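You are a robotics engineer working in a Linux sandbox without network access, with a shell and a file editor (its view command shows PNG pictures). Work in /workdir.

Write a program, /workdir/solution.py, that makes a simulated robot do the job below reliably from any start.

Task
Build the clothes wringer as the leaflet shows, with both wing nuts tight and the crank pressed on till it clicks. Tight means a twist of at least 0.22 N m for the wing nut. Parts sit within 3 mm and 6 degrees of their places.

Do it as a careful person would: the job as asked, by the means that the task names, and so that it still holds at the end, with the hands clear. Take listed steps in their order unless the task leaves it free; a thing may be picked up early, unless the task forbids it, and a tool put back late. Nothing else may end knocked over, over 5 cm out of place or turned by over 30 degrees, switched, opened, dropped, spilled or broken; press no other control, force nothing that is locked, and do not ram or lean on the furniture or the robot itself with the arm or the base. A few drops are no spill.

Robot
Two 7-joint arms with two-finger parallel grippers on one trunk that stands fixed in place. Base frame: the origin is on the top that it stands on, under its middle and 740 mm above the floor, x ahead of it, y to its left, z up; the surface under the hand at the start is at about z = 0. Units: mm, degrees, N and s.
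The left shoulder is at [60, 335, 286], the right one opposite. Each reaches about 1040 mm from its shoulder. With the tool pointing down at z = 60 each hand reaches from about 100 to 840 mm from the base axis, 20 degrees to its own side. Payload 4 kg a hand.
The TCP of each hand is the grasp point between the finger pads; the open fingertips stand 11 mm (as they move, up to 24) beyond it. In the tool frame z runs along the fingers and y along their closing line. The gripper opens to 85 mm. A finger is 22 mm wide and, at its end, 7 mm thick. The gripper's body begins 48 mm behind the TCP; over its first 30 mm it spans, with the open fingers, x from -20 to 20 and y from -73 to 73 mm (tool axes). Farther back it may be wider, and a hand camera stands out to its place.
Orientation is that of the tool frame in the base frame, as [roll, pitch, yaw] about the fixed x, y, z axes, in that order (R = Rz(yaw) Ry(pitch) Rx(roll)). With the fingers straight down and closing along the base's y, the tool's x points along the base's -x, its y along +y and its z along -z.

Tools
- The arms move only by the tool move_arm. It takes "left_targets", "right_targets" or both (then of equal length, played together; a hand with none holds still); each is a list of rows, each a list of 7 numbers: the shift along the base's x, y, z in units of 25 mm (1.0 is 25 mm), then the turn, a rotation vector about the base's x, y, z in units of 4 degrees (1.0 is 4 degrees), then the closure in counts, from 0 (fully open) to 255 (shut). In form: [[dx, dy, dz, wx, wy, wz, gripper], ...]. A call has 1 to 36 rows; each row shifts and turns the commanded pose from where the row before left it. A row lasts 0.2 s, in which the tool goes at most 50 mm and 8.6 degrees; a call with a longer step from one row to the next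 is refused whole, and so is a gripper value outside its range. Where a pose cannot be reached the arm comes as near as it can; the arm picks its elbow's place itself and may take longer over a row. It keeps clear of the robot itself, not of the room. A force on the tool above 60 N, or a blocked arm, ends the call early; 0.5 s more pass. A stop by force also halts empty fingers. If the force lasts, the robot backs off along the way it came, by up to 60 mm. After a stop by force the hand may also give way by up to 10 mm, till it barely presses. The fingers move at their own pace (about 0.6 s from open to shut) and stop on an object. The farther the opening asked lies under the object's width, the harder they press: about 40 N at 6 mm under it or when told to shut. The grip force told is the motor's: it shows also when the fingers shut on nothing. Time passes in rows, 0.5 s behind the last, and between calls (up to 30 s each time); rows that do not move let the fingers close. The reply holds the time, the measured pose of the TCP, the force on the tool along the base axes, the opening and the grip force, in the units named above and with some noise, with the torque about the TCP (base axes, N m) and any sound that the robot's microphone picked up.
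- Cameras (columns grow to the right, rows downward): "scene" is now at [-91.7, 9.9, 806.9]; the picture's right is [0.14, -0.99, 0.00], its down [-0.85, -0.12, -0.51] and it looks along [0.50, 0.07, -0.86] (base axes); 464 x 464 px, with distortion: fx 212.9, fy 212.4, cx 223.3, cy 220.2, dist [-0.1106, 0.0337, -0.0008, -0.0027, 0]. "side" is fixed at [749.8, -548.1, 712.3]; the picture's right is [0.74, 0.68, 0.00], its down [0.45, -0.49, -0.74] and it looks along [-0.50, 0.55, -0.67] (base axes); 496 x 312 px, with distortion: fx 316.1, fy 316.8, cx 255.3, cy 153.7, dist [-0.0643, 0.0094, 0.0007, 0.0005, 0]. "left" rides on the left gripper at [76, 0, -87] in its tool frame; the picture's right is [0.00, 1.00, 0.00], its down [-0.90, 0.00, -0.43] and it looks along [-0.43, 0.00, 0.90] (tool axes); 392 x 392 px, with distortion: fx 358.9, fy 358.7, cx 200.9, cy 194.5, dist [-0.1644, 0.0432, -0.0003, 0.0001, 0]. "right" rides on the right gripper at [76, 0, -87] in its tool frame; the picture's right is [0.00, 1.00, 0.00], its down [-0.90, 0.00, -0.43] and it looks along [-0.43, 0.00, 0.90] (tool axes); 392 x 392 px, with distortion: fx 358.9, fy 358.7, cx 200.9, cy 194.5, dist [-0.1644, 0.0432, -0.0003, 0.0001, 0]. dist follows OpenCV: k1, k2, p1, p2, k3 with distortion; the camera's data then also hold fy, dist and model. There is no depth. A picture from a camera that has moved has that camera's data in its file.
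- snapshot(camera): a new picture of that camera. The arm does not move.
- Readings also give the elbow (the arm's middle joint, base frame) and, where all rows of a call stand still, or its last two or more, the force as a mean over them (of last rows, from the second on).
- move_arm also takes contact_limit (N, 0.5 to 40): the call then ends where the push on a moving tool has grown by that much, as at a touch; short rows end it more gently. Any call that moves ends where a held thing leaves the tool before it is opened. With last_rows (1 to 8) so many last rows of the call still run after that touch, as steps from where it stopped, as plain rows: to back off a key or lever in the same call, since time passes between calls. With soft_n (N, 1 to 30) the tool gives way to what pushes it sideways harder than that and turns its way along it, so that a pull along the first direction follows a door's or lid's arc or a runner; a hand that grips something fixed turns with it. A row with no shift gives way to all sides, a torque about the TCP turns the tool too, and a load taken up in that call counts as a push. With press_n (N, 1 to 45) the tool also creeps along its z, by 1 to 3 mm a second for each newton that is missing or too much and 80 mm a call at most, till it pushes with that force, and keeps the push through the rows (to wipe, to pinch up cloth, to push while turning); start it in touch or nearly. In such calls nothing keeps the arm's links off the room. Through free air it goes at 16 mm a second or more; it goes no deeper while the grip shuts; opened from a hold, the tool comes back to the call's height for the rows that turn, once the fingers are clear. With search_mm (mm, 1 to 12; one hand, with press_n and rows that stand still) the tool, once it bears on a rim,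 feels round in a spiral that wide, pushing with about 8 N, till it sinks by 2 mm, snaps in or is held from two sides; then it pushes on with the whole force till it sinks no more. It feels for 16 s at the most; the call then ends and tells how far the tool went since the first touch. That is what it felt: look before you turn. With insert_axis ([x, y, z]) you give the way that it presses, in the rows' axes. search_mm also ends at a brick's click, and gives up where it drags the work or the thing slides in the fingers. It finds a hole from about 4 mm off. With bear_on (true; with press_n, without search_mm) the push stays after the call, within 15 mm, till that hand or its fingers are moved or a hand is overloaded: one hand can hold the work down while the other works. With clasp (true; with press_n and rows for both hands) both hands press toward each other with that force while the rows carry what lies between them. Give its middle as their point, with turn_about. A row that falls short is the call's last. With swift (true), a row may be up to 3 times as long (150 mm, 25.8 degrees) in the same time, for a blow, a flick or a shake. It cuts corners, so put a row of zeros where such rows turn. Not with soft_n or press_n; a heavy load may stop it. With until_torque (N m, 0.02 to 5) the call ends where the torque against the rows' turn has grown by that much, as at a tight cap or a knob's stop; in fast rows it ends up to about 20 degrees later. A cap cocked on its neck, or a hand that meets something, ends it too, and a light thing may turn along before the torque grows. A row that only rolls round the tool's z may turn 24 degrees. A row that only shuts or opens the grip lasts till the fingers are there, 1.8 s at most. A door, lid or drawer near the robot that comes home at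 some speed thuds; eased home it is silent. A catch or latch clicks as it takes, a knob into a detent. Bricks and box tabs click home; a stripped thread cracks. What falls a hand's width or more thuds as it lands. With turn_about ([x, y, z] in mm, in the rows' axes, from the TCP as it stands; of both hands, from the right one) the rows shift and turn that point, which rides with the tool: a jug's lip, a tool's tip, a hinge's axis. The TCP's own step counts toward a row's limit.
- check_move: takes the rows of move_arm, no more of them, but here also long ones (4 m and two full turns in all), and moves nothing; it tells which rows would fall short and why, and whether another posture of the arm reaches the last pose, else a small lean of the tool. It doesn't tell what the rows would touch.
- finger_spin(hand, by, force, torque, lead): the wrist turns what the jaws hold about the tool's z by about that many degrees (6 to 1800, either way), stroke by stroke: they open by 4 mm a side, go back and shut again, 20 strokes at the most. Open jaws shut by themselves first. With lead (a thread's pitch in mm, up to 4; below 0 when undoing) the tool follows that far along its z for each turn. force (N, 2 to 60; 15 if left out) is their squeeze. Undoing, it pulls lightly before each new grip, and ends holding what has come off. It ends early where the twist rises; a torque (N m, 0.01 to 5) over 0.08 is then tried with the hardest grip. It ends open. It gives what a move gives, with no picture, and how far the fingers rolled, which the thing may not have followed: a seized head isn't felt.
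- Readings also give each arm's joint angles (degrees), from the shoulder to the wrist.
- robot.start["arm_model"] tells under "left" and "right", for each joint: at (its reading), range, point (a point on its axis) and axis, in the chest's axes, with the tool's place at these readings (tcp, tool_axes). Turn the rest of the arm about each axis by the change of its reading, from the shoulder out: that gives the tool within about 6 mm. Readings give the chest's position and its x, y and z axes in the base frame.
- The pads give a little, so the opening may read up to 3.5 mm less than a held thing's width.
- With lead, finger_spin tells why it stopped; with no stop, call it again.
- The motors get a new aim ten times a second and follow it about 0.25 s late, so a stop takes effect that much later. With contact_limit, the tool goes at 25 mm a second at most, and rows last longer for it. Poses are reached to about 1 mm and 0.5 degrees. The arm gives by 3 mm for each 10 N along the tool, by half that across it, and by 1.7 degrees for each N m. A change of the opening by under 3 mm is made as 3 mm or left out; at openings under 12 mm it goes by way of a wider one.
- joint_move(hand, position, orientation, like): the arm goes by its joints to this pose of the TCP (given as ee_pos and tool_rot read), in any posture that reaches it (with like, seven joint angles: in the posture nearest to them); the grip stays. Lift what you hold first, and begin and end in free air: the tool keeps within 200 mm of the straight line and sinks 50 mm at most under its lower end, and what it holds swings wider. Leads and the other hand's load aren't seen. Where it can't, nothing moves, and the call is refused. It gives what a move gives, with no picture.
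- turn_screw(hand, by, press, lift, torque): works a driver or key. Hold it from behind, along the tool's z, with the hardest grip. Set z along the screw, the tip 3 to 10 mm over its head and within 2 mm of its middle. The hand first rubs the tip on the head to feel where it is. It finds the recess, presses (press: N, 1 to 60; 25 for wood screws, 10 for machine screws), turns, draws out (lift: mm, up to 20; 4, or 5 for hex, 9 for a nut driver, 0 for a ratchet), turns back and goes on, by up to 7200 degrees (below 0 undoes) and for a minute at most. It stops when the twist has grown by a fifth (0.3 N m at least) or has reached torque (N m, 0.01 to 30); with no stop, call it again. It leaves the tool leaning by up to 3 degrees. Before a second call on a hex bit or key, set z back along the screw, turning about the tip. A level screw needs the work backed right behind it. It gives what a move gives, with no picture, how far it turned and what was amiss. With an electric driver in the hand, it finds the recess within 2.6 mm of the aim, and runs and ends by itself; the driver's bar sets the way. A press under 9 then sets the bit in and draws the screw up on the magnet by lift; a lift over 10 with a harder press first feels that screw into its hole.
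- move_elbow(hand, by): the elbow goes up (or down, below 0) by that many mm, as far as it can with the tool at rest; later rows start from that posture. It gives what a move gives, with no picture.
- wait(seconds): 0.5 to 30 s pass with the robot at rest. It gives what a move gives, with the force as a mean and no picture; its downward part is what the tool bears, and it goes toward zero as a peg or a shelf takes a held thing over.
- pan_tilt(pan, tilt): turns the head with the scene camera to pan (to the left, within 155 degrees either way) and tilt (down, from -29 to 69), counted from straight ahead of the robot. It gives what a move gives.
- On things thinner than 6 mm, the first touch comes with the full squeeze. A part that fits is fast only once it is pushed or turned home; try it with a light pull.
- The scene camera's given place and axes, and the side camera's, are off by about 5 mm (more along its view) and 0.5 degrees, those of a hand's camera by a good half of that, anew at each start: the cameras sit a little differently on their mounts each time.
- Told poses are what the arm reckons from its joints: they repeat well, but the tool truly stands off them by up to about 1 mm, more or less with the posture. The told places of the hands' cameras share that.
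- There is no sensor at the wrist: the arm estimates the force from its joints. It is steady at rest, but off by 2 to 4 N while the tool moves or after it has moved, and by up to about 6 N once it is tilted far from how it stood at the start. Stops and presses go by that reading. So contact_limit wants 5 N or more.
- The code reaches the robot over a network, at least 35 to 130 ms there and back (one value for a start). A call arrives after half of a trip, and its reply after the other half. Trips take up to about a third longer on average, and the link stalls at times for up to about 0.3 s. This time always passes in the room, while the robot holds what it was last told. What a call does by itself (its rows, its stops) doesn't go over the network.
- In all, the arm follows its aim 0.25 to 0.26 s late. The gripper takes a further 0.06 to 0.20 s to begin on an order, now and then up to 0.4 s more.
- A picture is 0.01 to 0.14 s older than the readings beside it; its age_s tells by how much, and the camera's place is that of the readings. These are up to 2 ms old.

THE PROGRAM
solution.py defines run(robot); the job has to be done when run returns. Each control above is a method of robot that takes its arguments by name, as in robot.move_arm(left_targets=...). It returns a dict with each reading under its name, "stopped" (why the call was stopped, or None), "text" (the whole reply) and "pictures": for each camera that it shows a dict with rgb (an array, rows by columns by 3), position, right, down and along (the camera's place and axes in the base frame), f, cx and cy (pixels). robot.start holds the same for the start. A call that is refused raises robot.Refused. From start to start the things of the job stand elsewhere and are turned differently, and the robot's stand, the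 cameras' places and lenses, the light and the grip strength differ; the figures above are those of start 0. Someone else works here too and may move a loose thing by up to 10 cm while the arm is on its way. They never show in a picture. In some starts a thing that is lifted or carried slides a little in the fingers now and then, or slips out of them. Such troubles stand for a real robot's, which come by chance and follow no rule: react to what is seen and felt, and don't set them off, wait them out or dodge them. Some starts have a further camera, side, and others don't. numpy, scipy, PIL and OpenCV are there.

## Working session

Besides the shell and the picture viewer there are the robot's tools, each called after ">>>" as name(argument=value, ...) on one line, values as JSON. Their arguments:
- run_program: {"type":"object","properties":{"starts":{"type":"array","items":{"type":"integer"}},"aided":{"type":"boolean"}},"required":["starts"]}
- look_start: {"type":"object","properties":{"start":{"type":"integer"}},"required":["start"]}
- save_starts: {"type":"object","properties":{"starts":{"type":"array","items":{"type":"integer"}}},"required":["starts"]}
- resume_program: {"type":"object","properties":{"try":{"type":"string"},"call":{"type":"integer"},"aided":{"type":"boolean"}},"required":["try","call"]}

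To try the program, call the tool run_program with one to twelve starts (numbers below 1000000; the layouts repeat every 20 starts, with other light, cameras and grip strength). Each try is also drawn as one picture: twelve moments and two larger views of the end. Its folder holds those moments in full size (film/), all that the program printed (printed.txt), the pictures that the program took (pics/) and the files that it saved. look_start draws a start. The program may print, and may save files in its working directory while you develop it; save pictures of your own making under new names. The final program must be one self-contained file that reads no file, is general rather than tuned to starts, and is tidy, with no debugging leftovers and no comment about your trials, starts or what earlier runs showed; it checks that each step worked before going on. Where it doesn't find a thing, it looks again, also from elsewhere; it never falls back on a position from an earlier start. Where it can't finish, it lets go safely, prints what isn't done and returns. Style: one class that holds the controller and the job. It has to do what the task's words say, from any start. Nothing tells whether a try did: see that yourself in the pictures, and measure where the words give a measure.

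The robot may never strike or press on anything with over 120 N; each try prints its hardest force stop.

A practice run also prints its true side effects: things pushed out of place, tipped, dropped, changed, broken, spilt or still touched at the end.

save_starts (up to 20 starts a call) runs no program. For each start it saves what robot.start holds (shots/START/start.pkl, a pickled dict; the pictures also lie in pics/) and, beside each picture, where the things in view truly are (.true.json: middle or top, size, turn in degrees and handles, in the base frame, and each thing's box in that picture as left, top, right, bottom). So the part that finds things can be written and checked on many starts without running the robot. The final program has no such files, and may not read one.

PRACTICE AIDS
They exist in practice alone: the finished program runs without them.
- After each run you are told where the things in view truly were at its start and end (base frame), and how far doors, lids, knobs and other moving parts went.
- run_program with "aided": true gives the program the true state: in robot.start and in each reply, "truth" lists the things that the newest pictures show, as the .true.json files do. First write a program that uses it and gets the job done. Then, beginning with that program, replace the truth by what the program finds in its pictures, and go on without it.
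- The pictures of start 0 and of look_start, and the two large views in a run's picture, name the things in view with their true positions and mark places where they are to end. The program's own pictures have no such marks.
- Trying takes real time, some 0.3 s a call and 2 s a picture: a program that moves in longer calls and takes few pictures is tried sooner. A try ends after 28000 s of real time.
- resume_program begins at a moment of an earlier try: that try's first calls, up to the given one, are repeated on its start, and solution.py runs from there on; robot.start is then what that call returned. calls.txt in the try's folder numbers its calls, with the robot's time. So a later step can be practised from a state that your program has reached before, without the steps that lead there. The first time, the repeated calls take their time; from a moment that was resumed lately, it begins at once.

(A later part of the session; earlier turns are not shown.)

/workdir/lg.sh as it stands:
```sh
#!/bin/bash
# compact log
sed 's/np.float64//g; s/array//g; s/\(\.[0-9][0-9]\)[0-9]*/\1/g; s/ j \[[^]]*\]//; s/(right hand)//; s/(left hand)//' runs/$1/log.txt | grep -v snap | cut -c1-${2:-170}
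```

```bash
cd /workdir; sed -n 1,340p src/4_ctl*
```

```text
# ---------------------------------------------------------------- the controller and the job

TRAVEL, SURE, FINE = 290.0, 1.0, (5, 4, 3, 2, 2)
SURVEY = [("left", 400), ("left", 200), ("right", -400), ("right", -200), ("right", 0)]


def require(condition, trouble):
    if not condition:
        raise RuntimeError(trouble)


class Wringer:
    """One hand works at a time, by its own camera, while the other waits at the side."""

    def __init__(self, robot):
        self.robot = robot
        self.state = robot.start
        self.hand = "right"
        self.aim = self.tool()
        self.closure = 0
        self.told = {hand: inv(self.tool(hand)) @ camera_of(robot.start["pictures"][hand]) for hand in SIDE}
        self.mount = dict(self.told)
        self.table = {}
        self.frames = {}
        self.fixtures = list(ROBOT)
        self.todo = list(STEPS)
        self.built, self.loose, self.shunned = [], [], []
        self.load = None
        self.clicked = False

    # ------------------------------------------------------------ moving

    def reading(self, name):
        return self.state[f"{self.hand}_{name}"]

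    def tool(self, hand=None):
        hand = hand or self.hand
        pose = shift(*self.state[hand + "_ee_pos"])
        pose[:3, :3] = Rotation.from_euler("xyz", self.state[hand + "_tool_rot"], degrees=True).as_matrix()
        return pose

    def follow(self, poses, **options):
        """Runs the tool through the poses; False where something stopped it."""
        for begin in range(0, len(poses), 36):
            way = [self.aim] + poses[begin:begin + 36]
            rows = [[*((b - a)[:3, 3] / 25), *(six_of(b @ inv(a))[3:] / 4), self.closure] for a, b in zip(way, way[1:])]
            self.state = self.robot.move_arm(**{self.hand + "_targets": np.array(rows).tolist()}, **options)
            miss = six_of(inv(way[-1]) @ self.tool())
            tracking = not self.state["stopped"] and norm(miss) < 2
            self.aim = way[-1] @ nudge(miss * (0.3 if tracking else 1))
            self.clicked |= any(sound in self.state["text"].partition("heard")[2] for sound in ("snap", "click"))
            require(not self.load or self.gripping(), "it slipped out of the fingers")
            if self.state["stopped"]:
                return False
        return True

    def route(self, goal, step):
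        """Poses on the straight way, turning the way round that the last joint allows."""
        hand, start = self.hand, self.aim
        guess = easy_yaw(hand, start) - SIDE[hand] * self.reading("joint angles")[6]
        first = guess + wrap(yaw_of(start) - guess)
        last = easy_yaw(hand, goal) + wrap(yaw_of(goal) - easy_yaw(hand, goal))
        if norm(six_of(inv(start) @ goal)[3:]) < 45 and norm((goal - start)[:2, 3]) < 100:
            last = first + wrap(last - first)
        a, b = np.r_[start[:3, 3], first, lean_of(start)], np.r_[goal[:3, 3], last, lean_of(goal)]
        count = int(np.ceil(max(norm((b - a)[:3]) / step, (abs(last - first) + norm((b - a)[4:])) / 8, 1)))
        return [tool_at(v[:3], v[3], v[4:]) for v in np.linspace(a, b, count + 1)[1:]]

    def move(self, goal, step=25.0, **options):
        return self.follow(self.route(goal, step) + [goal], **options)

    def rise(self, z=TRAVEL, step=25.0):
        if self.aim[2, 3] < z - 3:
            self.move(shift(z=z - self.aim[2, 3]) @ self.aim, step)

    def raise_elbow(self):
        """Brings the elbow up, and undoes any half turn that the shoulder's joints have taken against each other."""
        hand = self.hand
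        self.state = self.robot.move_elbow(hand=hand, by=300)
        joints = self.reading("joint angles")
        if abs(joints[0]) > 110 or abs(joints[2]) > 70:
            swing = -SIDE[hand] * heading(wrist_from_shoulder(hand, self.aim))
            roll = -SIDE[hand] * wrap(yaw_of(self.aim) - easy_yaw(hand, self.aim))
            with suppress(self.robot.Refused):
                self.state = self.robot.joint_move(hand=hand, position=self.reading("ee_pos"),
                                                   orientation=self.reading("tool_rot"), like=[swing, 10, 0, 90, 0, 80, roll])
        self.aim = self.tool()

    def aloft(self, goal):
        """A pose above the goal and above everything, with as much of the goal's lean as the arm manages there."""
        point = [*goal[:2, 3], max(TRAVEL, goal[2, 3])]
        poses = [tool_at(point, yaw_of(goal), share * lean_of(goal)) for share in (1, 0.75, 0.5, 0.25)]
        return min(poses, key=lambda pose: max(strain(self.hand, pose), 0.9))

    def travel(self, goal):
        """Up, across above everything, and down to the goal. A held part stays low as far as the way is clear."""
        if self.load and self.aim[2, 3] < 150:
            low = self.route(shift(z=self.aim[2, 3] - goal[2, 3]) @ goal, 20)
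            self.follow(list(takewhile(lambda pose: self.room(pose, self.load.hold.width) > 18
                                       and strain(self.hand, pose) < 0.9, low)))
        above = self.aloft(goal)
        for tolerance in (5, 5, 30):
            self.rise(above[2, 3])
            self.move(above, 25 if self.load else 35)
            self.raise_elbow()
            if norm(six_of(inv(above) @ self.aim)) < tolerance:
                self.move(goal)
                break
        require(norm(six_of(inv(goal) @ self.aim)) < 5, "the arm did not get there")

    def grip(self, opening):
        self.closure = int(np.clip(round(255 * (1 - opening / 85)), 0, 255))
        self.follow([self.aim] * 3)

    def gripping(self):
        return self.reading("grip_force") > 8

    def park(self):
        self.travel(tool_at([300, 520 * SIDE[self.hand], 360], 90 * SIDE[self.hand]))

    def use(self, hand):
        if hand != self.hand:
            self.park()
            self.hand, self.closure = hand, 0
            self.aim = self.tool()

    # ------------------------------------------------------------ looking

    def look(self):
        picture = self.robot.snapshot(camera=self.hand)["pictures"][self.hand]
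        table = self.table.setdefault(self.hand, tint(np.median(picture["rgb"], axis=(0, 1))))
        tool = camera_of(picture) @ inv(self.told[self.hand])
        return make_view(picture, tool, self.mount[self.hand], self.reading("opening"), table)

    def vantages(self, point, height):
        """Tool poses for looking straight down on a point, the easiest first."""
        poses = [overhead([*point[:2], height + extra], yaw) for extra in (0, 80, 160) for yaw in range(0, 360, 45)]
        return sorted(poses, key=lambda pose: strain(self.hand, pose) + pose[2, 3] / 200
                      + 3 * (self.room(pose, 85) < 20))

    def survey(self, x, y):
        """Pictures of the whole table from above, by hand."""
        views = {hand: [] for hand in SIDE}
        for hand, side in sorted(SURVEY, key=lambda spot: spot[0] != self.hand):
            self.use(hand)
            self.travel(overhead([x, side + y * SIDE[hand], 440], 90 * SIDE[hand]))
            views[hand].append(self.look())
        return views

    def calibrate(self, frame):
        """Finds the camera's true place on the hand, and the frame's pose as this hand sees it, from three sides."""
        views = []
        for yaw in 90 * SIDE[self.hand] * np.array([1, 2, 3]):
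            self.travel(tool_at([*(frame[:2, 3] - 45 * turn(Z, yaw)[:2, 0]), 300], yaw))
            views.append(self.look())
        pads = make_shape(pad_solids(85.2))
        bare = [SimpleNamespace(**{**vars(view), "blockers": []}) for view in views]

        def unpack(numbers):
            return self.told[self.hand] @ nudge(numbers[3:]), about(frame, [*numbers[:2], 0, 0, 0, numbers[2]])

        def scene(numbers):
            mount, pose = unpack(numbers)
            return ([(view, view.tool @ mount, FRAME, pose, self.assembly(pose)[1:]) for view in views]
                    + [(view, view.tool @ mount, pads, view.tool, ()) for view in bare])

        found = fit(scene, [6, 6, 3, 2, 2.5, 3.5, 0.2, 0.2, 0.2], reaches=(20, 16, 12, 8, 6, 4, 3, 2, 2))
        log('calibrate', found, [round(agreement(v, s, p, o), 2) for v, _, s, p, o in scene(found)], six_of(unpack(found)[1]))  #DEV
        require(min(agreement(view, FRAME, pose, others) for view, _, _, pose, others in scene(found)[:3]) > 0.35,
                "the frame is not where it seemed to be")
        self.mount[self.hand], self.frames[self.hand] = unpack(found)

    def find_frame(self, views):
        """Finds the frame unless it still stands where it was, with the same end marked as the crank's."""
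        old = self.frames.get("left")
        if len(self.frames) == 2 and max(agreement(v, FRAME, old, self.assembly(old)[1:]) for v in views) > 0.5:
            return
        sightings = [sighting for view in views for sighting in search(view, "frame", self.fixtures)]
        require(sightings, "the frame is not to be seen")
        frame = shift(*max(sightings, key=lambda s: s.score).pose[:2, 3])
        frame = frame @ turn(Z, heading(max(sightings, key=lambda s: s.score).pose[:3, 0]))
        if old is not None and frame[:3, 0] @ old[:3, 0] < 0:
            frame = frame @ HALF_TURN
        for hand in sorted(SIDE, key=lambda hand: hand != self.hand):
            self.use(hand)
            self.calibrate(frame)

    def look_round(self, attempt):
        """Finds the frame and all the parts that are still to be fitted; each attempt looks from other places."""
        views = self.survey(*[(330, 0), (250, 60), (410, -60), (330, 120)][attempt % 4])
        everything = views["left"] + views["right"]
        self.fixtures = ROBOT + (find_leaflet(everything) or self.fixtures[len(ROBOT):])
        self.find_frame(everything)
        for hand in SIDE:
            for view in views[hand]:
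                view.camera = view.tool @ self.mount[hand]
        wanted, earlier, self.loose = [step.name for step in self.todo], self.loose, []
        for floor in (*FLOORS, None):
            sightings = earlier if floor is None else sorted(
                (sighting for name in set(wanted) for view in everything for sighting in self.spot(view, name, floor)
                 if sighting.score > SURE), key=lambda sighting: -sighting.score)
            for new in sightings:
                if new.name in wanted and all(norm(new.middle - old.middle) > 18
                                              and gap(new.part, new.pose, old.part, old.pose) > -4 for old in self.loose):
                    wanted.remove(new.name)
                    self.loose.append(new)
                    log('found' if floor else 'kept', new.name, new.pose[:3, 3], round(heading(new.pose[:3, 0])), new.pose[2, :3], round(getattr(new, 'score', 0), 2))  #DEV
        log('missing', wanted, [(t['name'], t['centre'], t['yaw'], t['tilt']) for t in self.robot.seen.values() if t['name'].replace('wringer ', '') in wanted])  #DEV
        for v in everything: overlay(v, [(t.part, t.pose) for t in self.loose], f'o{self.robot.n:03d}_survey{[id(e) for e in everything].index(id(v))}')  #DEV

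    def spot(self, view, name, floor):
        """Sightings of a loose part on one of the floors: the table and its trays, the frame's foot or the top bar."""
        def borne(sighting):
            x, y = abs(apply(inv(self.frames[self.hand]), sighting.middle)[:2])
            return x < 75 and y < 32 if floor == ON_BAR else (x < 122 and y < 55) == (floor == ON_FOOT)

        if floor == ON_BAR and any(step.name == "top bar" for step in self.todo):
            return []
        return list(filter(borne, search(view, name, self.assembly() + self.fixtures, floor)))

    def inspect(self, thing):
        """Renews the pose of a loose part from a near picture."""
        self.use("left" if thing.middle[1] > 0 else "right")
        floors = FLOORS[2:] if thing.middle[2] > FRAME_TOP else FLOORS[:2]
        for pose in self.vantages(thing.middle, floors[0] + 187 + 1.4 * thing.rest.radius)[:2]:
            self.travel(pose)
            view = self.look()
            for floor in floors:
                sightings = [sighting for sighting in self.spot(view, thing.name, floor)
                             if sighting.score > SURE - 0.1 and norm(sighting.middle - thing.middle) < 25]
                log('inspect', thing.name, [(round(s.score, 2), s.pose[:3, 3], round(heading(s.pose[:3, 0])), s.pose[2, :3]) for s in sightings[:3]])  #DEV
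                overlay(view, [(s.part, s.pose) for s in sightings[:1]], f'o{self.robot.n:03d}_inspect')  #DEV
                if sightings:
                    return vars(thing).update(vars(sightings[0]))
        self.forget(thing)
        raise RuntimeError("it is no longer where it was")

    def forget(self, thing):
        self.loose = [other for other in self.loose if other is not thing]

    def assembly(self, frame=None):
        frame = self.frames[self.hand] if frame is None else frame
        return [(FRAME, frame)] + [(part, frame @ place) for part, place in self.built]

    # ------------------------------------------------------------ choosing a hand and a hold

    def room(self, tool, opening, skip=None):
        """How far the hand and its load would be from the things around them."""
        things = self.assembly() + self.fixtures + [(t.part, t.pose) for t in self.loose if t is not skip]
        own = [(hand_shape(round(opening)), tool)] + ([(self.load.part, tool @ self.load.held)] if self.load else [])
        return min(gap(*mine, *thing) for mine, thing in product(own, things))

    def plan(self, things, holds, places, lifts=(0,)):
        """The easiest way to take one of the things to one of the places, which are given in the frame."""
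        @cache
        def taking(i, h):
            return 3 * np.exp(-self.room(things[i].pose @ holds[h].tool, holds[h].width + 11, things[i]) / 2)

        @cache
        def putting(p, h):
            for lift in lifts:
                room = self.room(self.frames[self.hand] @ shift(z=lift) @ places[p] @ holds[h].tool,
                                 holds[h].width + 3, things[0])
                if room > 3:
                    break
            return 3 * np.exp(-room / 2) + (lift - lifts[0]) / 60, lift

        def effort(hand, tool):
            raised = shift(z=max(TRAVEL - tool[2, 3], 0)) @ tool
            return strain(hand, tool) + 0.15 * min(strain(hand, raised), 3) + 0.6 * (1 + tool[2, 2])

        options = []
        for hand, (h, hold) in product(SIDE, enumerate(holds)):
            takes = [thing.pose @ hold.tool for thing in things]
            takes = [effort(hand, take) + 0.5 * sum(norm(six_of(inv(take) @ failed)) < 12 for failed in self.shunned)
                     for take in takes]
            puts = [effort(hand, self.frames[hand] @ place @ hold.tool) for place in places]
            options += [(hold.cost + a + b + 0.05 * (hand != self.hand), hand, h, i, p)
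                        for (i, a), (p, b) in product(enumerate(takes), enumerate(puts))]
        best = SimpleNamespace(cost=4.5, hand=None)
        for cost, hand, h, i, p in sorted(options):
            if cost < best.cost and cost + taking(i, h) < best.cost and cost + taking(i, h) + putting(p, h)[0] < best.cost:
                best = SimpleNamespace(cost=cost + taking(i, h) + putting(p, h)[0], hand=hand, hold=holds[h],
                                       thing=things[i], place=places[p], lift=putting(p, h)[1])
                best.dev = (cost, taking(i, h), putting(p, h), six_of(holds[h].tool @ DOWN), yaw_of(things[i].pose @ holds[h].tool), yaw_of(self.frames[hand] @ places[p] @ holds[h].tool))  #DEV
        log('plan', things[0].name, round(best.cost, 2), best.hand, getattr(best, 'dev', None))  #DEV
        return best

    def choose_crank_end(self):
        """Turns the frame's coordinates so that x points to the end at which the crank is easier to press on."""
        step, costs = STEPS[-1], []
        cranks = [thing for thing in self.loose if thing.name == step.name]
        require(cranks, "the crank is not to be seen")
        for end in (shift(), HALF_TURN):
            costs.append(self.plan(cranks, step.holds, [end @ step.seat @ t for t in step.turns]).cost)
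        if costs[1] < costs[0]:
            self.frames = {hand: frame @ HALF_TURN for hand, frame in self.frames.items()}

    # ------------------------------------------------------------ taking and putting

    def see_loose(self, thing, views, **options):
        """Renews the pose of a loose part that the fingers are about to take."""
        others = self.assembly() + [(t.part, t.pose) for t in self.loose if t is not thing]
        before = thing.pose  #DEV
        fits = relocate(views, thing, others, **options)
        log('near', thing.pose[:3, 3] - before[:3, 3], thing.pose[:3, 3], np.degrees(np.arcsin(thing.pose[2, :3].clip(-1, 1))), round(fits, 2), truly(self, thing.name, thing.pose))  #DEV
        overlay(views[-1], [(thing.part, thing.pose)], f'o{self.robot.n:03d}_near')  #DEV
        if fits < 0.33:
            self.forget(thing)
            raise RuntimeError("it is no longer where it was")

    def approach(self, thing, hold):
        """Brings the open fingers just above the part, which is looked at from two places on the way."""
        def merit(pose):
            sight = apply(inv(pose @ self.mount[self.hand]), thing.middle)
            return (min(self.room(pose, 85, thing), 12) - 12 * (strain(self.hand, pose) > 1)
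                    - 8 * (max(abs(sight[:2])) > 0.4 * sight[2]))

        tool = settled(thing) @ hold.tool
        above, axes = shift(z=55 + 0.6 * thing.rest.radius) @ tool, level(tool)[:3, :2]
        asides = [(-45, 0), (-30, 0), (-15, 0), (0, 0), (30, 35), (30, -35), (30, 0), (55, 0)]
        self.travel(max((shift(*axes @ aside) @ above for aside in asides), key=merit))
        first = self.look()
        self.see_loose(thing, [first])
        self.move(shift(z=55) @ settled(thing) @ hold.tool)
        self.grip(hold.width + 11)
        self.move(shift(z=30) @ settled(thing) @ hold.tool)
        sight = (first.camera - thing.pose)[:3, 3]
        self.see_loose(thing, [first, self.look()], moves=[sight * z / sight[2] for z in (0, -4, 6, 12)], sink=3)

    def take(self, plan):
        """Grips the part as planned, and notes how it sits in the hand before it is lifted."""
        require(plan.hand, "no hand can get at it")
        self.use(plan.hand)
        thing, hold, part = plan.thing, plan.hold, plan.thing.part
        self.shunned.append(thing.pose @ hold.tool)
        self.approach(thing, hold)
        goal = settled(thing) @ hold.tool
```

```bash
cd /workdir; sed -n 341,661p src/4_ctl*; cat src/exp8.py
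```

```text
        self.move(goal, 2.5, contact_limit=8)
        require(norm((self.tool() - goal)[:3, 3]) < 4, "the fingers met something")
        self.grip(hold.width - hold.squeeze)
        require(self.gripping() and abs(self.reading("opening") - hold.width) < 4, "the fingers missed it")
        self.forget(thing)
        view, tilt = self.look(), tilt_slack(thing)
        others = self.assembly() + [(t.part, t.pose) for t in self.loose]
        pose = refine([view], part, thing.pose, [2, 2, 0.05, tilt, tilt, 3], others, (10, 8, 6, 4, 3, 2, 2))
        held = inv(view.tool) @ pose
        self.load = SimpleNamespace(part=part, hold=hold, held=held, seen=in_hand(view, part, held), origin=pose)
        log('held', six_of(held @ hold.tool), 'seen', six_of(self.load.seen @ hold.tool), round(agreement(view, part, pose, others), 2), round(agreement(view, part, view.tool @ self.load.seen), 2), truly(self, thing.name, pose))  #DEV
        overlay(view, [(part, pose)], f'o{self.robot.n:03d}_held')  #DEV
        self.rise(self.aim[2, 3] + 24, 6)
        self.rise(self.aim[2, 3] + 30, 15)

    def watch_load(self):
        """A picture, after which the held part's pose takes in any sliding."""
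        load, view, others = self.load, self.look(), self.assembly()
        seen = in_hand(view, load.part, load.seen, others)
        slid = norm(apply(seen, load.part.corners) - apply(load.seen, load.part.corners)).mean()
        before, after = (agreement(view, load.part, view.tool @ held, others) for held in (load.seen, seen))
        if slid > 1.2 and after > before + 0.13:
            held = seen @ inv(load.seen) @ load.held
            harmless = six_of(inv(load.held) @ held)[3] if load.part is CRANK else 0
            load.held, load.seen = held @ turn(X, -harmless), seen
        log('watch', 'SLID' * (load.seen is seen), round(slid, 2), round(before, 2), round(after, 2), truly(self, None, view.tool @ load.held))  #DEV
        view.blockers.append((load.part, view.tool @ load.seen))
        return view

    def let_go(self):
        """Opens the fingers a little, draws back any finger that is under the part, rises and opens them fully."""
        underneath, self.load = self.load and abs(self.aim[2, 1]) > 0.7, None
        self.grip(self.reading("opening") + 11)
        if underneath:
            self.move(shift(z=3) @ self.aim, 1.5)
            self.move(shift(*-20 * self.aim[:2, 2], 1) @ self.aim, 2)
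        self.rise(self.aim[2, 3] + 25, 5)
        self.rise(260)
        self.grip(85)

    def set_down(self, pose):
        """Lowers the held part to a pose till it bears, and lets go."""
        self.travel(shift(z=30) @ pose @ inv(self.load.held))
        self.watch_load()
        self.move(shift(z=8) @ pose @ inv(self.load.held), 4, contact_limit=8)
        self.move(shift(z=-3) @ pose @ inv(self.load.held), 1, contact_limit=6)
        pose = self.tool() @ self.load.held
        self.let_go()
        return pose

    def stand_up(self, thing):
        """Tips a lying part upright. A block is set down where it lay; a nut, held by its two faces, is set on its
        rim on the top bar, steeply enough to settle on its base."""
        if thing.part is NUT:
            spot, tilt = shift(z=NUT_SEAT), NUT_ON_RIM
        else:
            under = shift(*thing.middle[:2], (thing.pose - thing.rest.pose)[2, 3])
            spot, tilt = inv(self.frames[self.hand]) @ under @ thing.part.rests[0].pose, shift()
        places = [spot @ turn(Z, yaw) @ tilt for yaw in range(0, 360, 20)]
        plan = self.plan([thing], TIPPING_HOLDS[thing.name], places, [8])
        self.take(plan)
        thing.pose = level(self.set_down(self.frames[self.hand] @ plan.place) @ inv(tilt))
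        thing.rest = thing.part.rests[0]
        thing.middle = apply(thing.pose @ inv(thing.rest.pose), thing.rest.middle)
        self.loose.append(thing)
        self.inspect(thing)
        require(not tipped(thing), "it does not stay upright")

    def aim_at(self, step, views):
        """The frame's pose, as the pictures show it around the step's seat."""
        others = self.assembly()[1:]
        frame = refine(views, FRAME, self.frames[self.hand], [0.8, 0.8, 0.5, 0.03, 0.03, 0.15], others, FINE)
        log('frame', six_of(inv(self.frames[self.hand]) @ frame), [round(agreement(v, FRAME, frame, others), 2) for v in views])  #DEV
        require(agreement(views[0], FRAME, frame, others) > 0.3, "the frame has moved")
        if step.guide:
            shape, place = step.guide
            frame = refine(views, shape, frame @ place, [0.8, 0.8, 0.3, 0.01, 0.01, 0.01], (), FINE) @ inv(place)
            log('guide', six_of(inv(self.frames[self.hand]) @ frame))  #DEV
        overlay(views[-1], [views[-1].blockers[-1], (step.guide[0], frame @ step.guide[1]) if step.guide else (FRAME, frame)], f'o{self.robot.n:03d}_aim', others * (not step.guide))  #DEV
        return frame

    def insert(self, step, plan):
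        """Brings the held part to its seat; where it meets an edge, draws back and tries a little to one side."""
        frame = self.frames[self.hand]
        across = np.array([Y, Z] if step.axis is X else [X, Y])

        def goal(distance, poke=(0, 0)):
            return frame @ shift(*(distance * step.axis + poke @ across)) @ plan.place @ inv(self.load.held)

        def still_to_go():
            return (inv(frame) @ self.tool() @ self.load.held - plan.place)[:3, 3] @ step.axis

        distance = step.catch + 10
        start = goal(distance)
        lookout = min((shift(*side * frame[:2, 1], max(z - start[2, 3], 0)) @ start
                       for z in (TRAVEL, 250, 210) for side in (70, -70)),
                      key=lambda pose: strain(self.hand, pose) + 3 * (self.room(pose, 85) < 20) - pose[2, 3] / 80)
        self.travel(lookout)
        first = self.watch_load()
        frame = self.aim_at(step, [first])
        self.move(shift(z=(lookout - start)[2, 3]) @ goal(distance))
        if not self.move(goal(distance), 5, contact_limit=9):
            require(step.axis is Z, "something is in the way")
            distance = still_to_go() + 10
            self.move(goal(distance), 2)
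        deepest, pokes, self.clicked = np.inf, [np.zeros(2)], False
        while pokes:
            poke = pokes.pop(0)
            frame = self.aim_at(step, [first, self.watch_load()])
            self.move(goal(distance - 4, poke), 2)
            self.move(goal(plan.lift or -3, poke), 1.3, contact_limit=9)
            left = still_to_go()
            log('POKE', step.name, poke, round(left - plan.lift, 2))  #DEV
            if left < plan.lift + min(step.catch / 2, 5.5) or self.clicked and step.part is CRANK:
                return
            if left < deepest - 4:
                deepest, pokes = left, list(poke + POKES)
            distance = max(deepest + 10, left + 6)
            self.move(goal(distance, poke), 2)
        self.move(goal(max(distance, step.catch + 7)), 3)
        raise RuntimeError("it does not go in")

    def see_seated(self, step):
        """The part's pose if the camera sees it in its seat, else None."""
        view, others = self.look(), self.assembly()
        seats = np.array([self.frames[self.hand] @ step.seat @ way for way in step.ways])
        pose = max((refine([view], step.part, seat, step.play, others, (8, 6, *FINE)) for seat in seats),
                   key=lambda pose: agreement(view, step.part, pose, others))
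        shown = np.array([share(view, step.part, pose, others) for share in (agreement, colour_share)])
        fits = all(shown > step.proof) and norm((pose - seats)[:, :3, 3]).min() < 5
        log('SEATED', step.name, fits, six_of(inv(self.frames[self.hand] @ step.seat) @ pose), round(agreement(view, step.part, pose, others), 2), round(colour_share(view, step.part, pose, others), 2), truly(self, step.name, pose))  #DEV
        overlay(view, [(step.part, pose)], f'o{self.robot.n:03d}_seated', others)  #DEV
        return pose if fits else None

    def seated(self, step):
        """Whether the part is seen in its seat from either of two places above it."""
        point = apply(self.frames[self.hand], step.seat[:3, 3] * [1.25, 1, 1])
        for vantage in self.vantages(point, 400)[:2]:
            self.travel(vantage)
            if self.see_seated(step) is not None:
                return True
        return False

    # ------------------------------------------------------------ the wing nuts and the crank

    def twist(self):
        """The torque against turning clockwise, as the resting arm reads it."""
        self.follow([self.aim] * 2)
        return self.reading("torque")[2]

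    def roll(self, angle, pace, **options):
        """Turns the tool clockwise about the vertical."""
        angles = np.linspace(0, angle, 1 + int(np.ceil(abs(angle) / pace)))[1:]
        return self.follow([about(self.aim, np.array([0, 0, 0, 0, 0, -a])) for a in angles], **options)

    def spare_roll(self):
        """How far the wrist can comfortably go on turning clockwise."""
        return 90 + wrap(yaw_of(self.aim) - easy_yaw(self.hand, self.aim))

    def wind(self, push):
        """Turns the nut between the pads till the wrist ends, or its wings push the pads apart with that force."""
        for _ in range(8):
            if self.spare_roll() < 5:
                break
            free = self.roll(self.spare_roll(), 10, until_torque=0.35)
            for count in range(16):
                if self.reading("grip_force") > push and not self.state["stopped"]:
                    return True
                if self.reading("grip_force") < 3 and (free or count > 2):
                    break
                self.roll(3, 1.5)
        return False

    def tighten(self, step):
        """Screws the nut down by half turns, with the fingers as a fork round its body, till it is well tight."""
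        stud = apply(self.frames[self.hand], step.seat[:3, 3])
        easy = easy_yaw(self.hand, tool_at(stud, 0))
        self.travel(tool_at(stud + 70 * Z, easy))
        nut = self.see_seated(step)
        require(nut is not None, "it is not on its stud")
        goal = tool_at([*nut[:2, 3], NUT_SEAT + 5 + tip_reach(NUT_FORK)], easy + 10 + wrap(heading(nut[:3, 0]) - easy - 10, 180))
        self.grip(52)
        self.move(shift(z=35) @ goal)
        self.move(goal, 2.5, contact_limit=9)
        require(norm((self.tool() - goal)[:3, 3]) < 3, "the fingers met something")
        push = 14
        for _ in range(20):
            self.grip(NUT_FORK)
            require(self.reading("opening") < NUT_FORK + 5, "the fingers are on its wings")
            if self.wind(push):
                loaded = self.twist()
                self.grip(52)
                log('TWIST', push, loaded, self.twist())  #DEV
                if loaded - self.twist() > 0.33:
                    return self.let_go()
                push = min(push + 3, 22)
            else:
                self.grip(52)
            self.roll(-190 if self.spare_roll() < 30 else -10, 12)
        raise RuntimeError("it does not get tight")

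    def press_crank(self):
        """Pushes the held crank along the roller, ever harder, till it clicks; takes it off again if it does not."""
        out, start = self.frames[self.hand][:3, 0], self.aim
        for depth in range(4, 40, 4):
            if self.clicked or not self.follow([shift(*(back - depth) * out) @ start for back in (3, 2, 1, 0, 0, 0)]):
                break
            self.aim = shift(*-depth * out) @ start
        self.move(self.tool() if self.clicked else shift(*30 * out) @ start, 3)
        require(self.clicked, "it does not click")

    def hang_crank(self, step):
        """Turns the crank till it hangs down, with the roller drawn back to the middle. Its hub has eight flats
        to the touch, so the pads are set on a pair of them where they can."""
        seat, width = self.frames[self.hand] @ step.seat, HUB_HOLD.width

        def tool(roll, out=0.0, aside=0.0):
            return seat @ shift(out, aside) @ turn(X, roll) @ HUB_HOLD.tool

        def effort(roll):
            return strain(self.hand, tool(roll)) + 3 * (self.room(tool(roll), width + 12) < 3) + (roll / 80) ** 2

        if not self.load:
            self.travel(shift(z=40) @ tool(min(range(-40, 41, 8), key=effort), 10))
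        self.load = None
        self.grip(width + 12)
        for _ in range(8):
            crank = self.see_seated(step)
            require(crank is not None, "it is not on the roller")
            out, aside, _, rolled = six_of(inv(seat) @ crank)[:4]
            if abs(rolled) < 3 and abs(out) < 1.5:
                self.move(self.aim @ shift(z=-30), 5)
                return self.let_go()
            by = np.clip(-rolled, -32, 32)
            start = rolled + min(np.arange(-90, 91, 7.5), key=lambda off: effort(rolled + off) + effort(rolled + off + by)
                                 + (wrap(off - 22.5, 45) / 12) ** 2)
            require(self.move(tool(start, out, aside), 3, contact_limit=10), "the fingers met something")
            self.grip(width - HUB_HOLD.squeeze)
            self.follow([tool(start + by * share, out * (1 - share), aside) for share in np.minimum(np.arange(1, 12) / 9, 1)])
            self.grip(width + 12)
        raise RuntimeError("it does not turn down")

    # ------------------------------------------------------------ the job

    def prepare(self, again):
        if not again:
            self.use("left")
            self.look_round(0)
        self.choose_crank_end()

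    def fit_part(self, step, again):
        if again and self.seated(step):
            return
        things = [thing for thing in self.loose if thing.name == step.name]
        require(things, "it is not to be seen")
        places = [step.seat @ t for t in step.turns]
        plan = self.plan(things, step.holds, places, step.lifts) if len(things) > 1 else None
        thing = plan.thing if plan and plan.hand else things[0]
        self.inspect(thing)
        if tipped(thing):
            self.stand_up(thing)
        plan = self.plan([thing], step.holds, places, step.lifts)
        self.take(plan)
        self.insert(step, plan)
        if step.name == "crank":
            return self.press_crank()
        self.let_go()
        require(self.see_seated(step) is not None or self.seated(step), "it does not sit in its place")

    def recover(self):
        """Puts back what the hand holds, and brings the hand up clear."""
        if self.load and self.gripping():
            self.set_down(self.load.origin)
        else:
            self.let_go()

    def persist(self, name, action):
        """Does something; where that fails, looks round and has another go, with the same hand to begin."""
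        for attempt in range(6):
            try:
                if attempt:
                    hand = self.hand
                    self.recover()
                    self.look_round(attempt - 1)
                    self.use(hand)
                return action(attempt > 0)
            except (RuntimeError, self.robot.Refused) as trouble:
                print(f"{name}: {trouble}")
                log('TROUBLE', name, trouble)  #DEV
        raise RuntimeError(name)

    def do_step(self, step):
        self.persist(step.name, lambda again: self.fit_part(step, again))
        if step.name == "wing nut":
            keep(self, 'nut on')  #DEV
            self.persist(step.name, lambda again: self.tighten(step))
        if step.name == "crank":
            self.persist(step.name, lambda again: self.hang_crank(step))
        self.built.append((step.part, step.seat))

    def build(self):
        try:
            if not self.frames:  #DEV0
                self.persist("looking round", self.prepare)
            while self.todo:
                keep(self, self.todo[0].name)  #DEV
                self.do_step(self.todo[0])
                self.todo.pop(0)
            print("The wringer is built.")
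        except RuntimeError:
            print("Not done:", ", ".join(step.name for step in self.todo))
            for way_out in (self.recover, self.let_go):
                with suppress(RuntimeError, self.robot.Refused):
                    way_out()
        with suppress(RuntimeError, self.robot.Refused):
            self.park()


def run(robot):
    return dev_run(robot)  #DEV
    Wringer(robot).build()


_take, _rng, _done = Wringer.take, None, set()
def take(self, plan):
    global _rng
    _rng = _rng or np.random.default_rng(int(abs(self.robot.start['right_ee_pos'][0] * 1000 + self.robot.start['left_ee_pos'][1] * 77)))
    self.robot.fuse = None
    _take(self, plan)
    if len(self.built) not in _done and _rng.random() < P_DROP:
        self.robot.fuse = int(_rng.integers(0, 30))
    _done.add(len(self.built))
Wringer.take = take
_lg = Wringer.let_go
def let_go(self):
    self.robot.fuse = None
    return _lg(self)
Wringer.let_go = let_go
P_DROP = 0.3
```

```bash
cd /workdir; ls runs | tail -30; for r in $(ls runs | grep '^030'); do echo "== $r"; grep -E "TROUBLE|INJECTED|missing" runs/$r/log.txt | cut -c1-200 | head -14; done
```

```text
026_start9
027_start20
027_start24
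027_start30
027_start32
027_start36
027_start38
027_start45
027_start66
028_start19
028_start24
028_start3
028_start32
028_start36
028_start38
028_start45
028_start9
029_start32
030_start40
030_start41
030_start43
030_start44
030_start47
030_start51
030_start52
030_start53
030_start55
030_start57
030_start59
030_start62
== 030_start40
missing [] []
INJECTED DROP
TROUBLE bearing block it slipped out of the fingers
missing [] []
TROUBLE bearing block it slipped out of the fingers
missing [] []
INJECTED DROP
TROUBLE crank roller it slipped out of the fingers
missing [] []
TROUBLE pressure block it is no longer where it was
missing [] []
INJECTED DROP
TROUBLE pressure block it slipped out of the fingers
missing [] []
== 030_start41
missing [] []
INJECTED DROP
TROUBLE bearing block it slipped out of the fingers
missing [] []
TROUBLE bearing block it does not go in
missing [] []
TROUBLE bearing block it does not go in
missing [] []
TROUBLE bearing block it does not go in
missing [] []
TROUBLE bearing block it does not go in
missing [] []
TROUBLE bearing block it does not go in
missing [] []
== 030_start43
missing [] []
INJECTED DROP
TROUBLE crank roller it slipped out of the fingers
missing ['crank roller'] [('crank roller', [256.0, 415.0, 50.0], 47.0, 75)]
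TROUBLE crank roller it is not to be seen
missing ['crank roller'] [('crank roller', [256.0, 415.0, 50.0], 47.0, 75)]
TROUBLE top roller it is no longer where it was
missing [] []
TROUBLE top roller it is no longer where it was
missing ['top roller'] [('top roller', [264.0, 372.0, 24.0], -90.0, 90)]
TROUBLE top roller it is not to be seen
missing ['top roller'] [('top roller', [264.0, 372.0, 24.0], -90.0, 90)]
TROUBLE top roller it is not to be seen
missing [] []
== 030_start44
missing [] []
INJECTED DROP
TROUBLE bearing block it slipped out of the fingers
missing [] []
TROUBLE bearing block no hand can get at it
missing [] []
TROUBLE bearing block no hand can get at it
missing [] []
TROUBLE bearing block no hand can get at it
missing [] []
TROUBLE bearing block no hand can get at it
missing [] []
TROUBLE bearing block no hand can get at it
== 030_start47
missing [] []
INJECTED DROP
TROUBLE top roller it slipped out of the fingers
missing [] []
INJECTED DROP
TROUBLE pressure block it slipped out of the fingers
missing [] []
TROUBLE pressure block it does not go in
missing [] []
TROUBLE pressure block it does not go in
missing [] []
TROUBLE pressure block it does not go in
missing [] []
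TROUBLE pressure block it is no longer where it was
== 030_start51
missing [] []
INJECTED DROP
TROUBLE drip pan it slipped out of the fingers
missing [] []
INJECTED DROP
TROUBLE top bar it slipped out of the fingers
missing ['top bar'] [('top bar', [179.0, -61.0, 33.0], 75.0, 5)]
TROUBLE top bar it is not to be seen
missing ['top bar'] [('top bar', [179.0, -61.0, 33.0], 75.0, 5)]
TROUBLE top bar it is not to be seen
missing ['top bar'] [('top bar', [179.0, -61.0, 33.0], 75.0, 5)]
TROUBLE top bar it is not to be seen
missing ['top bar'] [('top bar', [179.0, -61.0, 33.0], 75.0, 5)]
TROUBLE top bar it is not to be seen
== 030_start52
missing [] []
TROUBLE crank roller it is no longer where it was
missing ['crank roller'] [('crank roller', [330.0, 441.0, 24.0], -90.0, 90)]
INJECTED DROP
TROUBLE top roller it slipped out of the fingers
missing [] []
TROUBLE top roller no hand can get at it
missing [] []
TROUBLE top roller no hand can get at it
missing [] []
TROUBLE top roller no hand can get at it
missing [] []
TROUBLE top roller no hand can get at it
missing [] []
== 030_start53
missing [] []
INJECTED DROP
TROUBLE crank roller it slipped out of the fingers
missing ['crank roller'] [('crank roller', [302.0, 334.0, 44.0], 175.0, 103)]
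TROUBLE crank roller it is not to be seen
missing ['top roller'] [('top roller', [315.0, 419.0, 24.0], -90.0, 90)]
TROUBLE top roller it is not to be seen
missing ['top roller'] [('top roller', [315.0, 419.0, 24.0], -90.0, 90)]
TROUBLE top roller it is not to be seen
missing [] []
TROUBLE top roller it is no longer where it was
missing ['top roller'] [('top roller', [315.0, 419.0, 24.0], -90.0, 90)]
TROUBLE top roller it is not to be seen
missing ['top roller'] [('top roller', [315.0, 419.0, 24.0], -90.0, 90)]
== 030_start55
missing [] []
TROUBLE drip pan it is no longer where it was
missing [] []
INJECTED DROP
TROUBLE drip pan it slipped out of the fingers
missing ['crank'] [('wringer crank', [239.0, -63.0, 17.0], 4.0, 85)]
TROUBLE drip pan it is no longer where it was
missing ['drip pan', 'crank'] [('drip pan', [255.0, 1.0, 27.0], 112.0, 171), ('wringer crank', [239.0, -63.0, 17.0], 4.0, 85)]
TROUBLE drip pan it is not to be seen
missing ['crank'] [('wringer crank', [239.0, -63.0, 17.0], 4.0, 85)]
TROUBLE drip pan it is no longer where it was
missing ['crank'] [('wringer crank', [239.0, -63.0, 17.0], 4.0, 85)]
TROUBLE drip pan it is no longer where it was
== 030_start57
missing [] []
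INJECTED DROP
TROUBLE drip pan it slipped out of the fingers
missing [] []
TROUBLE drip pan no hand can get at it
missing [] []
TROUBLE drip pan no hand can get at it
missing [] []
TROUBLE drip pan no hand can get at it
missing [] []
TROUBLE drip pan no hand can get at it
missing [] []
TROUBLE drip pan no hand can get at it
== 030_start59
missing [] []
INJECTED DROP
TROUBLE drip pan it slipped out of the fingers
missing [] []
INJECTED DROP
TROUBLE bearing block it slipped out of the fingers
missing [] []
INJECTED DROP
TROUBLE pressure block it slipped out of the fingers
missing [] []
INJECTED DROP
TROUBLE leaf spring it slipped out of the fingers
missing [] []
TROUBLE crank it slipped out of the fingers
== 030_start62
missing [] []
INJECTED DROP
TROUBLE crank roller it slipped out of the fingers
missing [] []
TROUBLE pressure block it slipped out of the fingers
missing [] []
TROUBLE top bar it slipped out of the fingers
missing [] []
INJECTED DROP
TROUBLE crank it slipped out of the fingers
missing [] []
TROUBLE crank no hand can get at it
missing [] []
TROUBLE crank no hand can get at it
```

```bash
cd /workdir; ./lg.sh 030_start40 190 | grep -n -B9 -A3 "TROUBLE bearing block it slipped" | tail -16; echo; ./lg.sh 030_start59 190 | grep -n -B9 -A1 "TROUBLE crank it slipped" | head -14; echo;  ./lg.sh 030_start62 190 | grep -n -B7 -A1 -E "TROUBLE (pressure block|top bar) it slipped" | head -24
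```

```text
185-#164 t316/419 6 l [252.5 -133.8 120.9] [-179.5 -7.5 -26.9] F [-0.8 -0.8 -1.6] T [0.07 0.04 -0.03] o 46.0 0.1
186-#165 t318/421 7 l [252.9 -133.3 259.9] [-179.5 -7.6 -26.9] F [-1.3 1. -0.8] T [-0.1 -0.15 -0.07] o 46.0 0.2
--
251-#223 t425/513 2 l [241.1 -179. 70.3] [-180. -9.9 -23.3] F [-1.6 -0.4 -0.4] T [-0.05 -0.12 0.01] o 37.6 0.0
252-near [-0.04 0.03 1.01] [249.47 -181.62 15.04] [-0.02 -0.02 89.97] 0.87 TRUE [251.0, -181.0, 15.0] y-113.0 t0 d[-1.17 1.16 -0.04]
253-#225 t429/517 13 l {'contact_limit': 8} [241.8 -178.7 40.7] [-180. -9.8 -23.3] F [-1. 1. 0.4] T [-0.1 0.01 -0.08] o 37.6 0.0
254-#226 t430/519 3 l [241.9 -178.9 40.9] [179.9 -9.8 -23.3] F [-1.45 0.93 0.44] T [-0.1 -0.1 -0.07] o 25.5 28.8
255-held [-0.13 0.2 0.07 0.17 0.13 -0.59] seen [-0.17 0.18 0.62 0.16 -0.54 -0.59] 0.8 0.81 TRUE [250.0, -182.0, 15.0] y-113.0 t0 d[-0.9 0.89 -0.03]
256-#228 t432/521 5 l [241.6 -178.8 65.6] [-180. -9.8 -23.3] F [0.5 0.8 -2.1] T [-0.02 0.1 0.12] o 25.5 28.1
257-#229 t433/522 3 l [242.3 -178.7 95. ] [-180. -9.8 -23.3] F [-2.1 0.2 -1.1] T [0.11 -0.27 0.04] o 25.5 28.6
258-#230 t436/525 9 l [274.8 -10.2 95.4] [179.4 -8.7 -76.6] F [-2.2 0. -3.8] T [0.14 -0.35 -0.19] o 25.5 28.7
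259-#231 t438/528 9 l [274.9 -10.3 290.2] [179.5 -8.6 -76.6] F [-0.7 -0.6 -0.8] T [0.18 -0.04 0.01] o 16.0 0.1 stopped in row 9 : the held thing left the tool; the commanded pose is now the meas
260:TROUBLE bearing block it slipped out of the fingers
261-#232 t439/529 3 l [274.9 -10.4 290.3] [179.5 -8.6 -76.6] F [-0.59 -0.6 -0.66] T [0.17 -0.05 0.03] o 27.4 0.1
262-#233 t441/530 6 l [275.1 -9.8 314.9] [179.5 -8.6 -76.6] F [-2. -0.9 -1.6] T [0.14 -0.06 -0.01] o 27.4 0.2
263-#234 t443/531 3 l [275. -9.9 315.8] [179.5 -8.6 -76.6] F [-1.94 -0.34 -1.13] T [-0.01 -0.13 -0.05] o 85.1 0.1

1155-frame [0.45 -0.49 0.08 -0. 0. 0.14] [0.82, 0.6]
1156-guide [0.29 -1.25 0.13 -0. 0. 0.14]
1157-#987 t1788/2141 4 l [417.9 124.8 89.3] [-176.3 29.4 79.7] F [-0.2 1.9 -1.2] T [-0.31 0.11 0.06] o 22.0 21.3
1158-#988 t1791/2147 13 l {'contact_limit': 9} [416.8 117.7 89.3] [-176.4 29.2 79.8] F [0.2 1.7 -0.6] T [-0.2 0.22 0.05] o 22.0 21.2 stopped in row 11 : the force on the tool changed by as much a
1159-POKE crank [1. -2.] 5.08
1160-#989 t1793/2151 6 l [416.8 117.5 89.2] [-176.5 28.9 80. ] F [1.05 5.71 -0.03] T [-0.16 0.17 0.07] o 22.0 21.1
1161-#990 t1795/2155 6 l [416.8 117. 89.3] [-176.4 28.5 80.1] F [0.91 11.86 1.18] T [-0.06 0.21 0.04] o 22.0 21.1
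1162-#991 t1796/2160 6 l [416. 113. 88.9] [-176.5 28.5 80.2] F [0.5 12.89 0.81] T [-0.18 0.13 0.1 ] o 22.0 21.0
1163-#992 t1798/2164 6 l [414.7 107.3 89.1] [-176.5 28.7 80.1] F [0.55 10.22 0.55] T [-0.01 0.11 0.1 ] o 17.6 7.1
1164:TROUBLE crank it slipped out of the fingers
1165-#993 t1800/2166 3 l [414.6 107.3 89. ] [-176.5 28.6 80.1] F [-0.93 1.07 -0.22] T [-0.17 0.13 0.05] o 28.4 0.0

385-near [-0.01 0.06 0.64] [438.81 -224.89 17.87] [-0.01 -0. 89.99] 0.88 TRUE [440.0, -225.0, 18.0] y-166.0 t0 d[1.13 -0.39 0.13]
386-#342 t658/755 13 r {'contact_limit': 8} [440.8 -233.1 47. ] [-179.9 -10.1 104. ] F [0.5 -0.1 2.8] T [-0.05 0.17 -0.04] o 37.1 0.1
387-#343 t659/757 3 r [440.8 -233.1 47.1] [-179.9 -10.1 104. ] F [0.5 -0.01 2.78] T [-0.03 0.18 -0.05] o 25.5 28.7
388-held [0.05 0.15 0.42 0. -0.16 -0.52] seen [-0.38 0.12 1.32 0.02 -0.38 -0.55] 0.85 0.87 TRUE [439.0, -225.0, 18.0] y-166.0 t0 d[1.38 -0.11 0.14]
389-#345 t661/760 6 r [440.5 -233. 71.5] [-179.9 -10.1 104. ] F [-0.6 -0.1 1. ] T [-0.08 0.01 -0.27] o 25.5 29.1
390-#346 t662/761 3 r [441. -233.6 101.1] [-179.9 -10.1 104. ] F [-0.2 0. 0.3] T [0.06 0.01 -0.08] o 25.5 28.8
391-#347 t664/764 7 r [388.2 -132.3 101.2] [179.9 -7.1 57.6] F [0.7 -0.6 0.4] T [0.06 0.17 -0.15] o 17.7 0.1 stopped in row 7 : the held thing left the tool; the commanded pose is now the measur
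392:TROUBLE pressure block it slipped out of the fingers
393-#348 t666/765 3 r [388.1 -132.2 101.2] [179.9 -7.1 57.7] F [0.68 -0.98 0.26] T [0.12 0.19 -0.13] o 28.6 0.0
--
571-#512 t949/1056 3 r [344. -349.9 82.7] [-179.9 0. -0.2] F [0.86 -0.72 1.06] T [0.21 0.15 -0.08] o 69.4 0.1
572-#513 t950/1056 2 r [344.2 -350.5 57.8] [-179.9 0. 0.3] F [1. -0.5 -0.1] T [-0.02 0.28 -0.07] o 69.4 0.0
573-near [-0.07 0.23 0.02] [329.11 -350.18 3.32] [-0.05 -0.02 89.94] 0.99 TRUE [330.0, -351.0, 12.0] y0.0 t0 d[-0.89 0.83 0.68]
574-#515 t954/1060 13 r {'contact_limit': 8} [344.6 -350.6 28.2] [-179.9 -0.1 0.3] F [0.6 -0.7 2. ] T [0.03 0.11 -0.09] o 69.4 0.1
575-#516 t955/1062 3 r [344.7 -350.6 28.2] [-180. -0.1 0.3] F [0.85 -0.71 2.15] T [-0.02 -0.02 0.02] o 58.1 36.2
576-held [0.15 0.07 0.28 -0.01 -0. 0.11] seen [0.13 0.02 -0.15 -0. -0.05 0.11] 0.97 0.98 TRUE [330.0, -351.0, 12.0] y0.0 t0 d[-1.34 1.76 0.67]
577-#518 t957/1064 5 r [344.8 -350.9 52.1] [180. -0.1 0.2] F [-0.1 -0.5 -0.1] T [-0.07 -0.01 -0.21] o 50.3 0.4 stopped in row 5 : the held thing left the tool; the commanded pose is now the meas
578:TROUBLE top bar it slipped out of the fingers
579-#519 t958/1065 3 r [344.7 -350.9 52.1] [180. -0.1 0.2] F [0.01 -0.71 -0.14] T [-0.06 0. -0.2 ] o 61.2 0.1
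```

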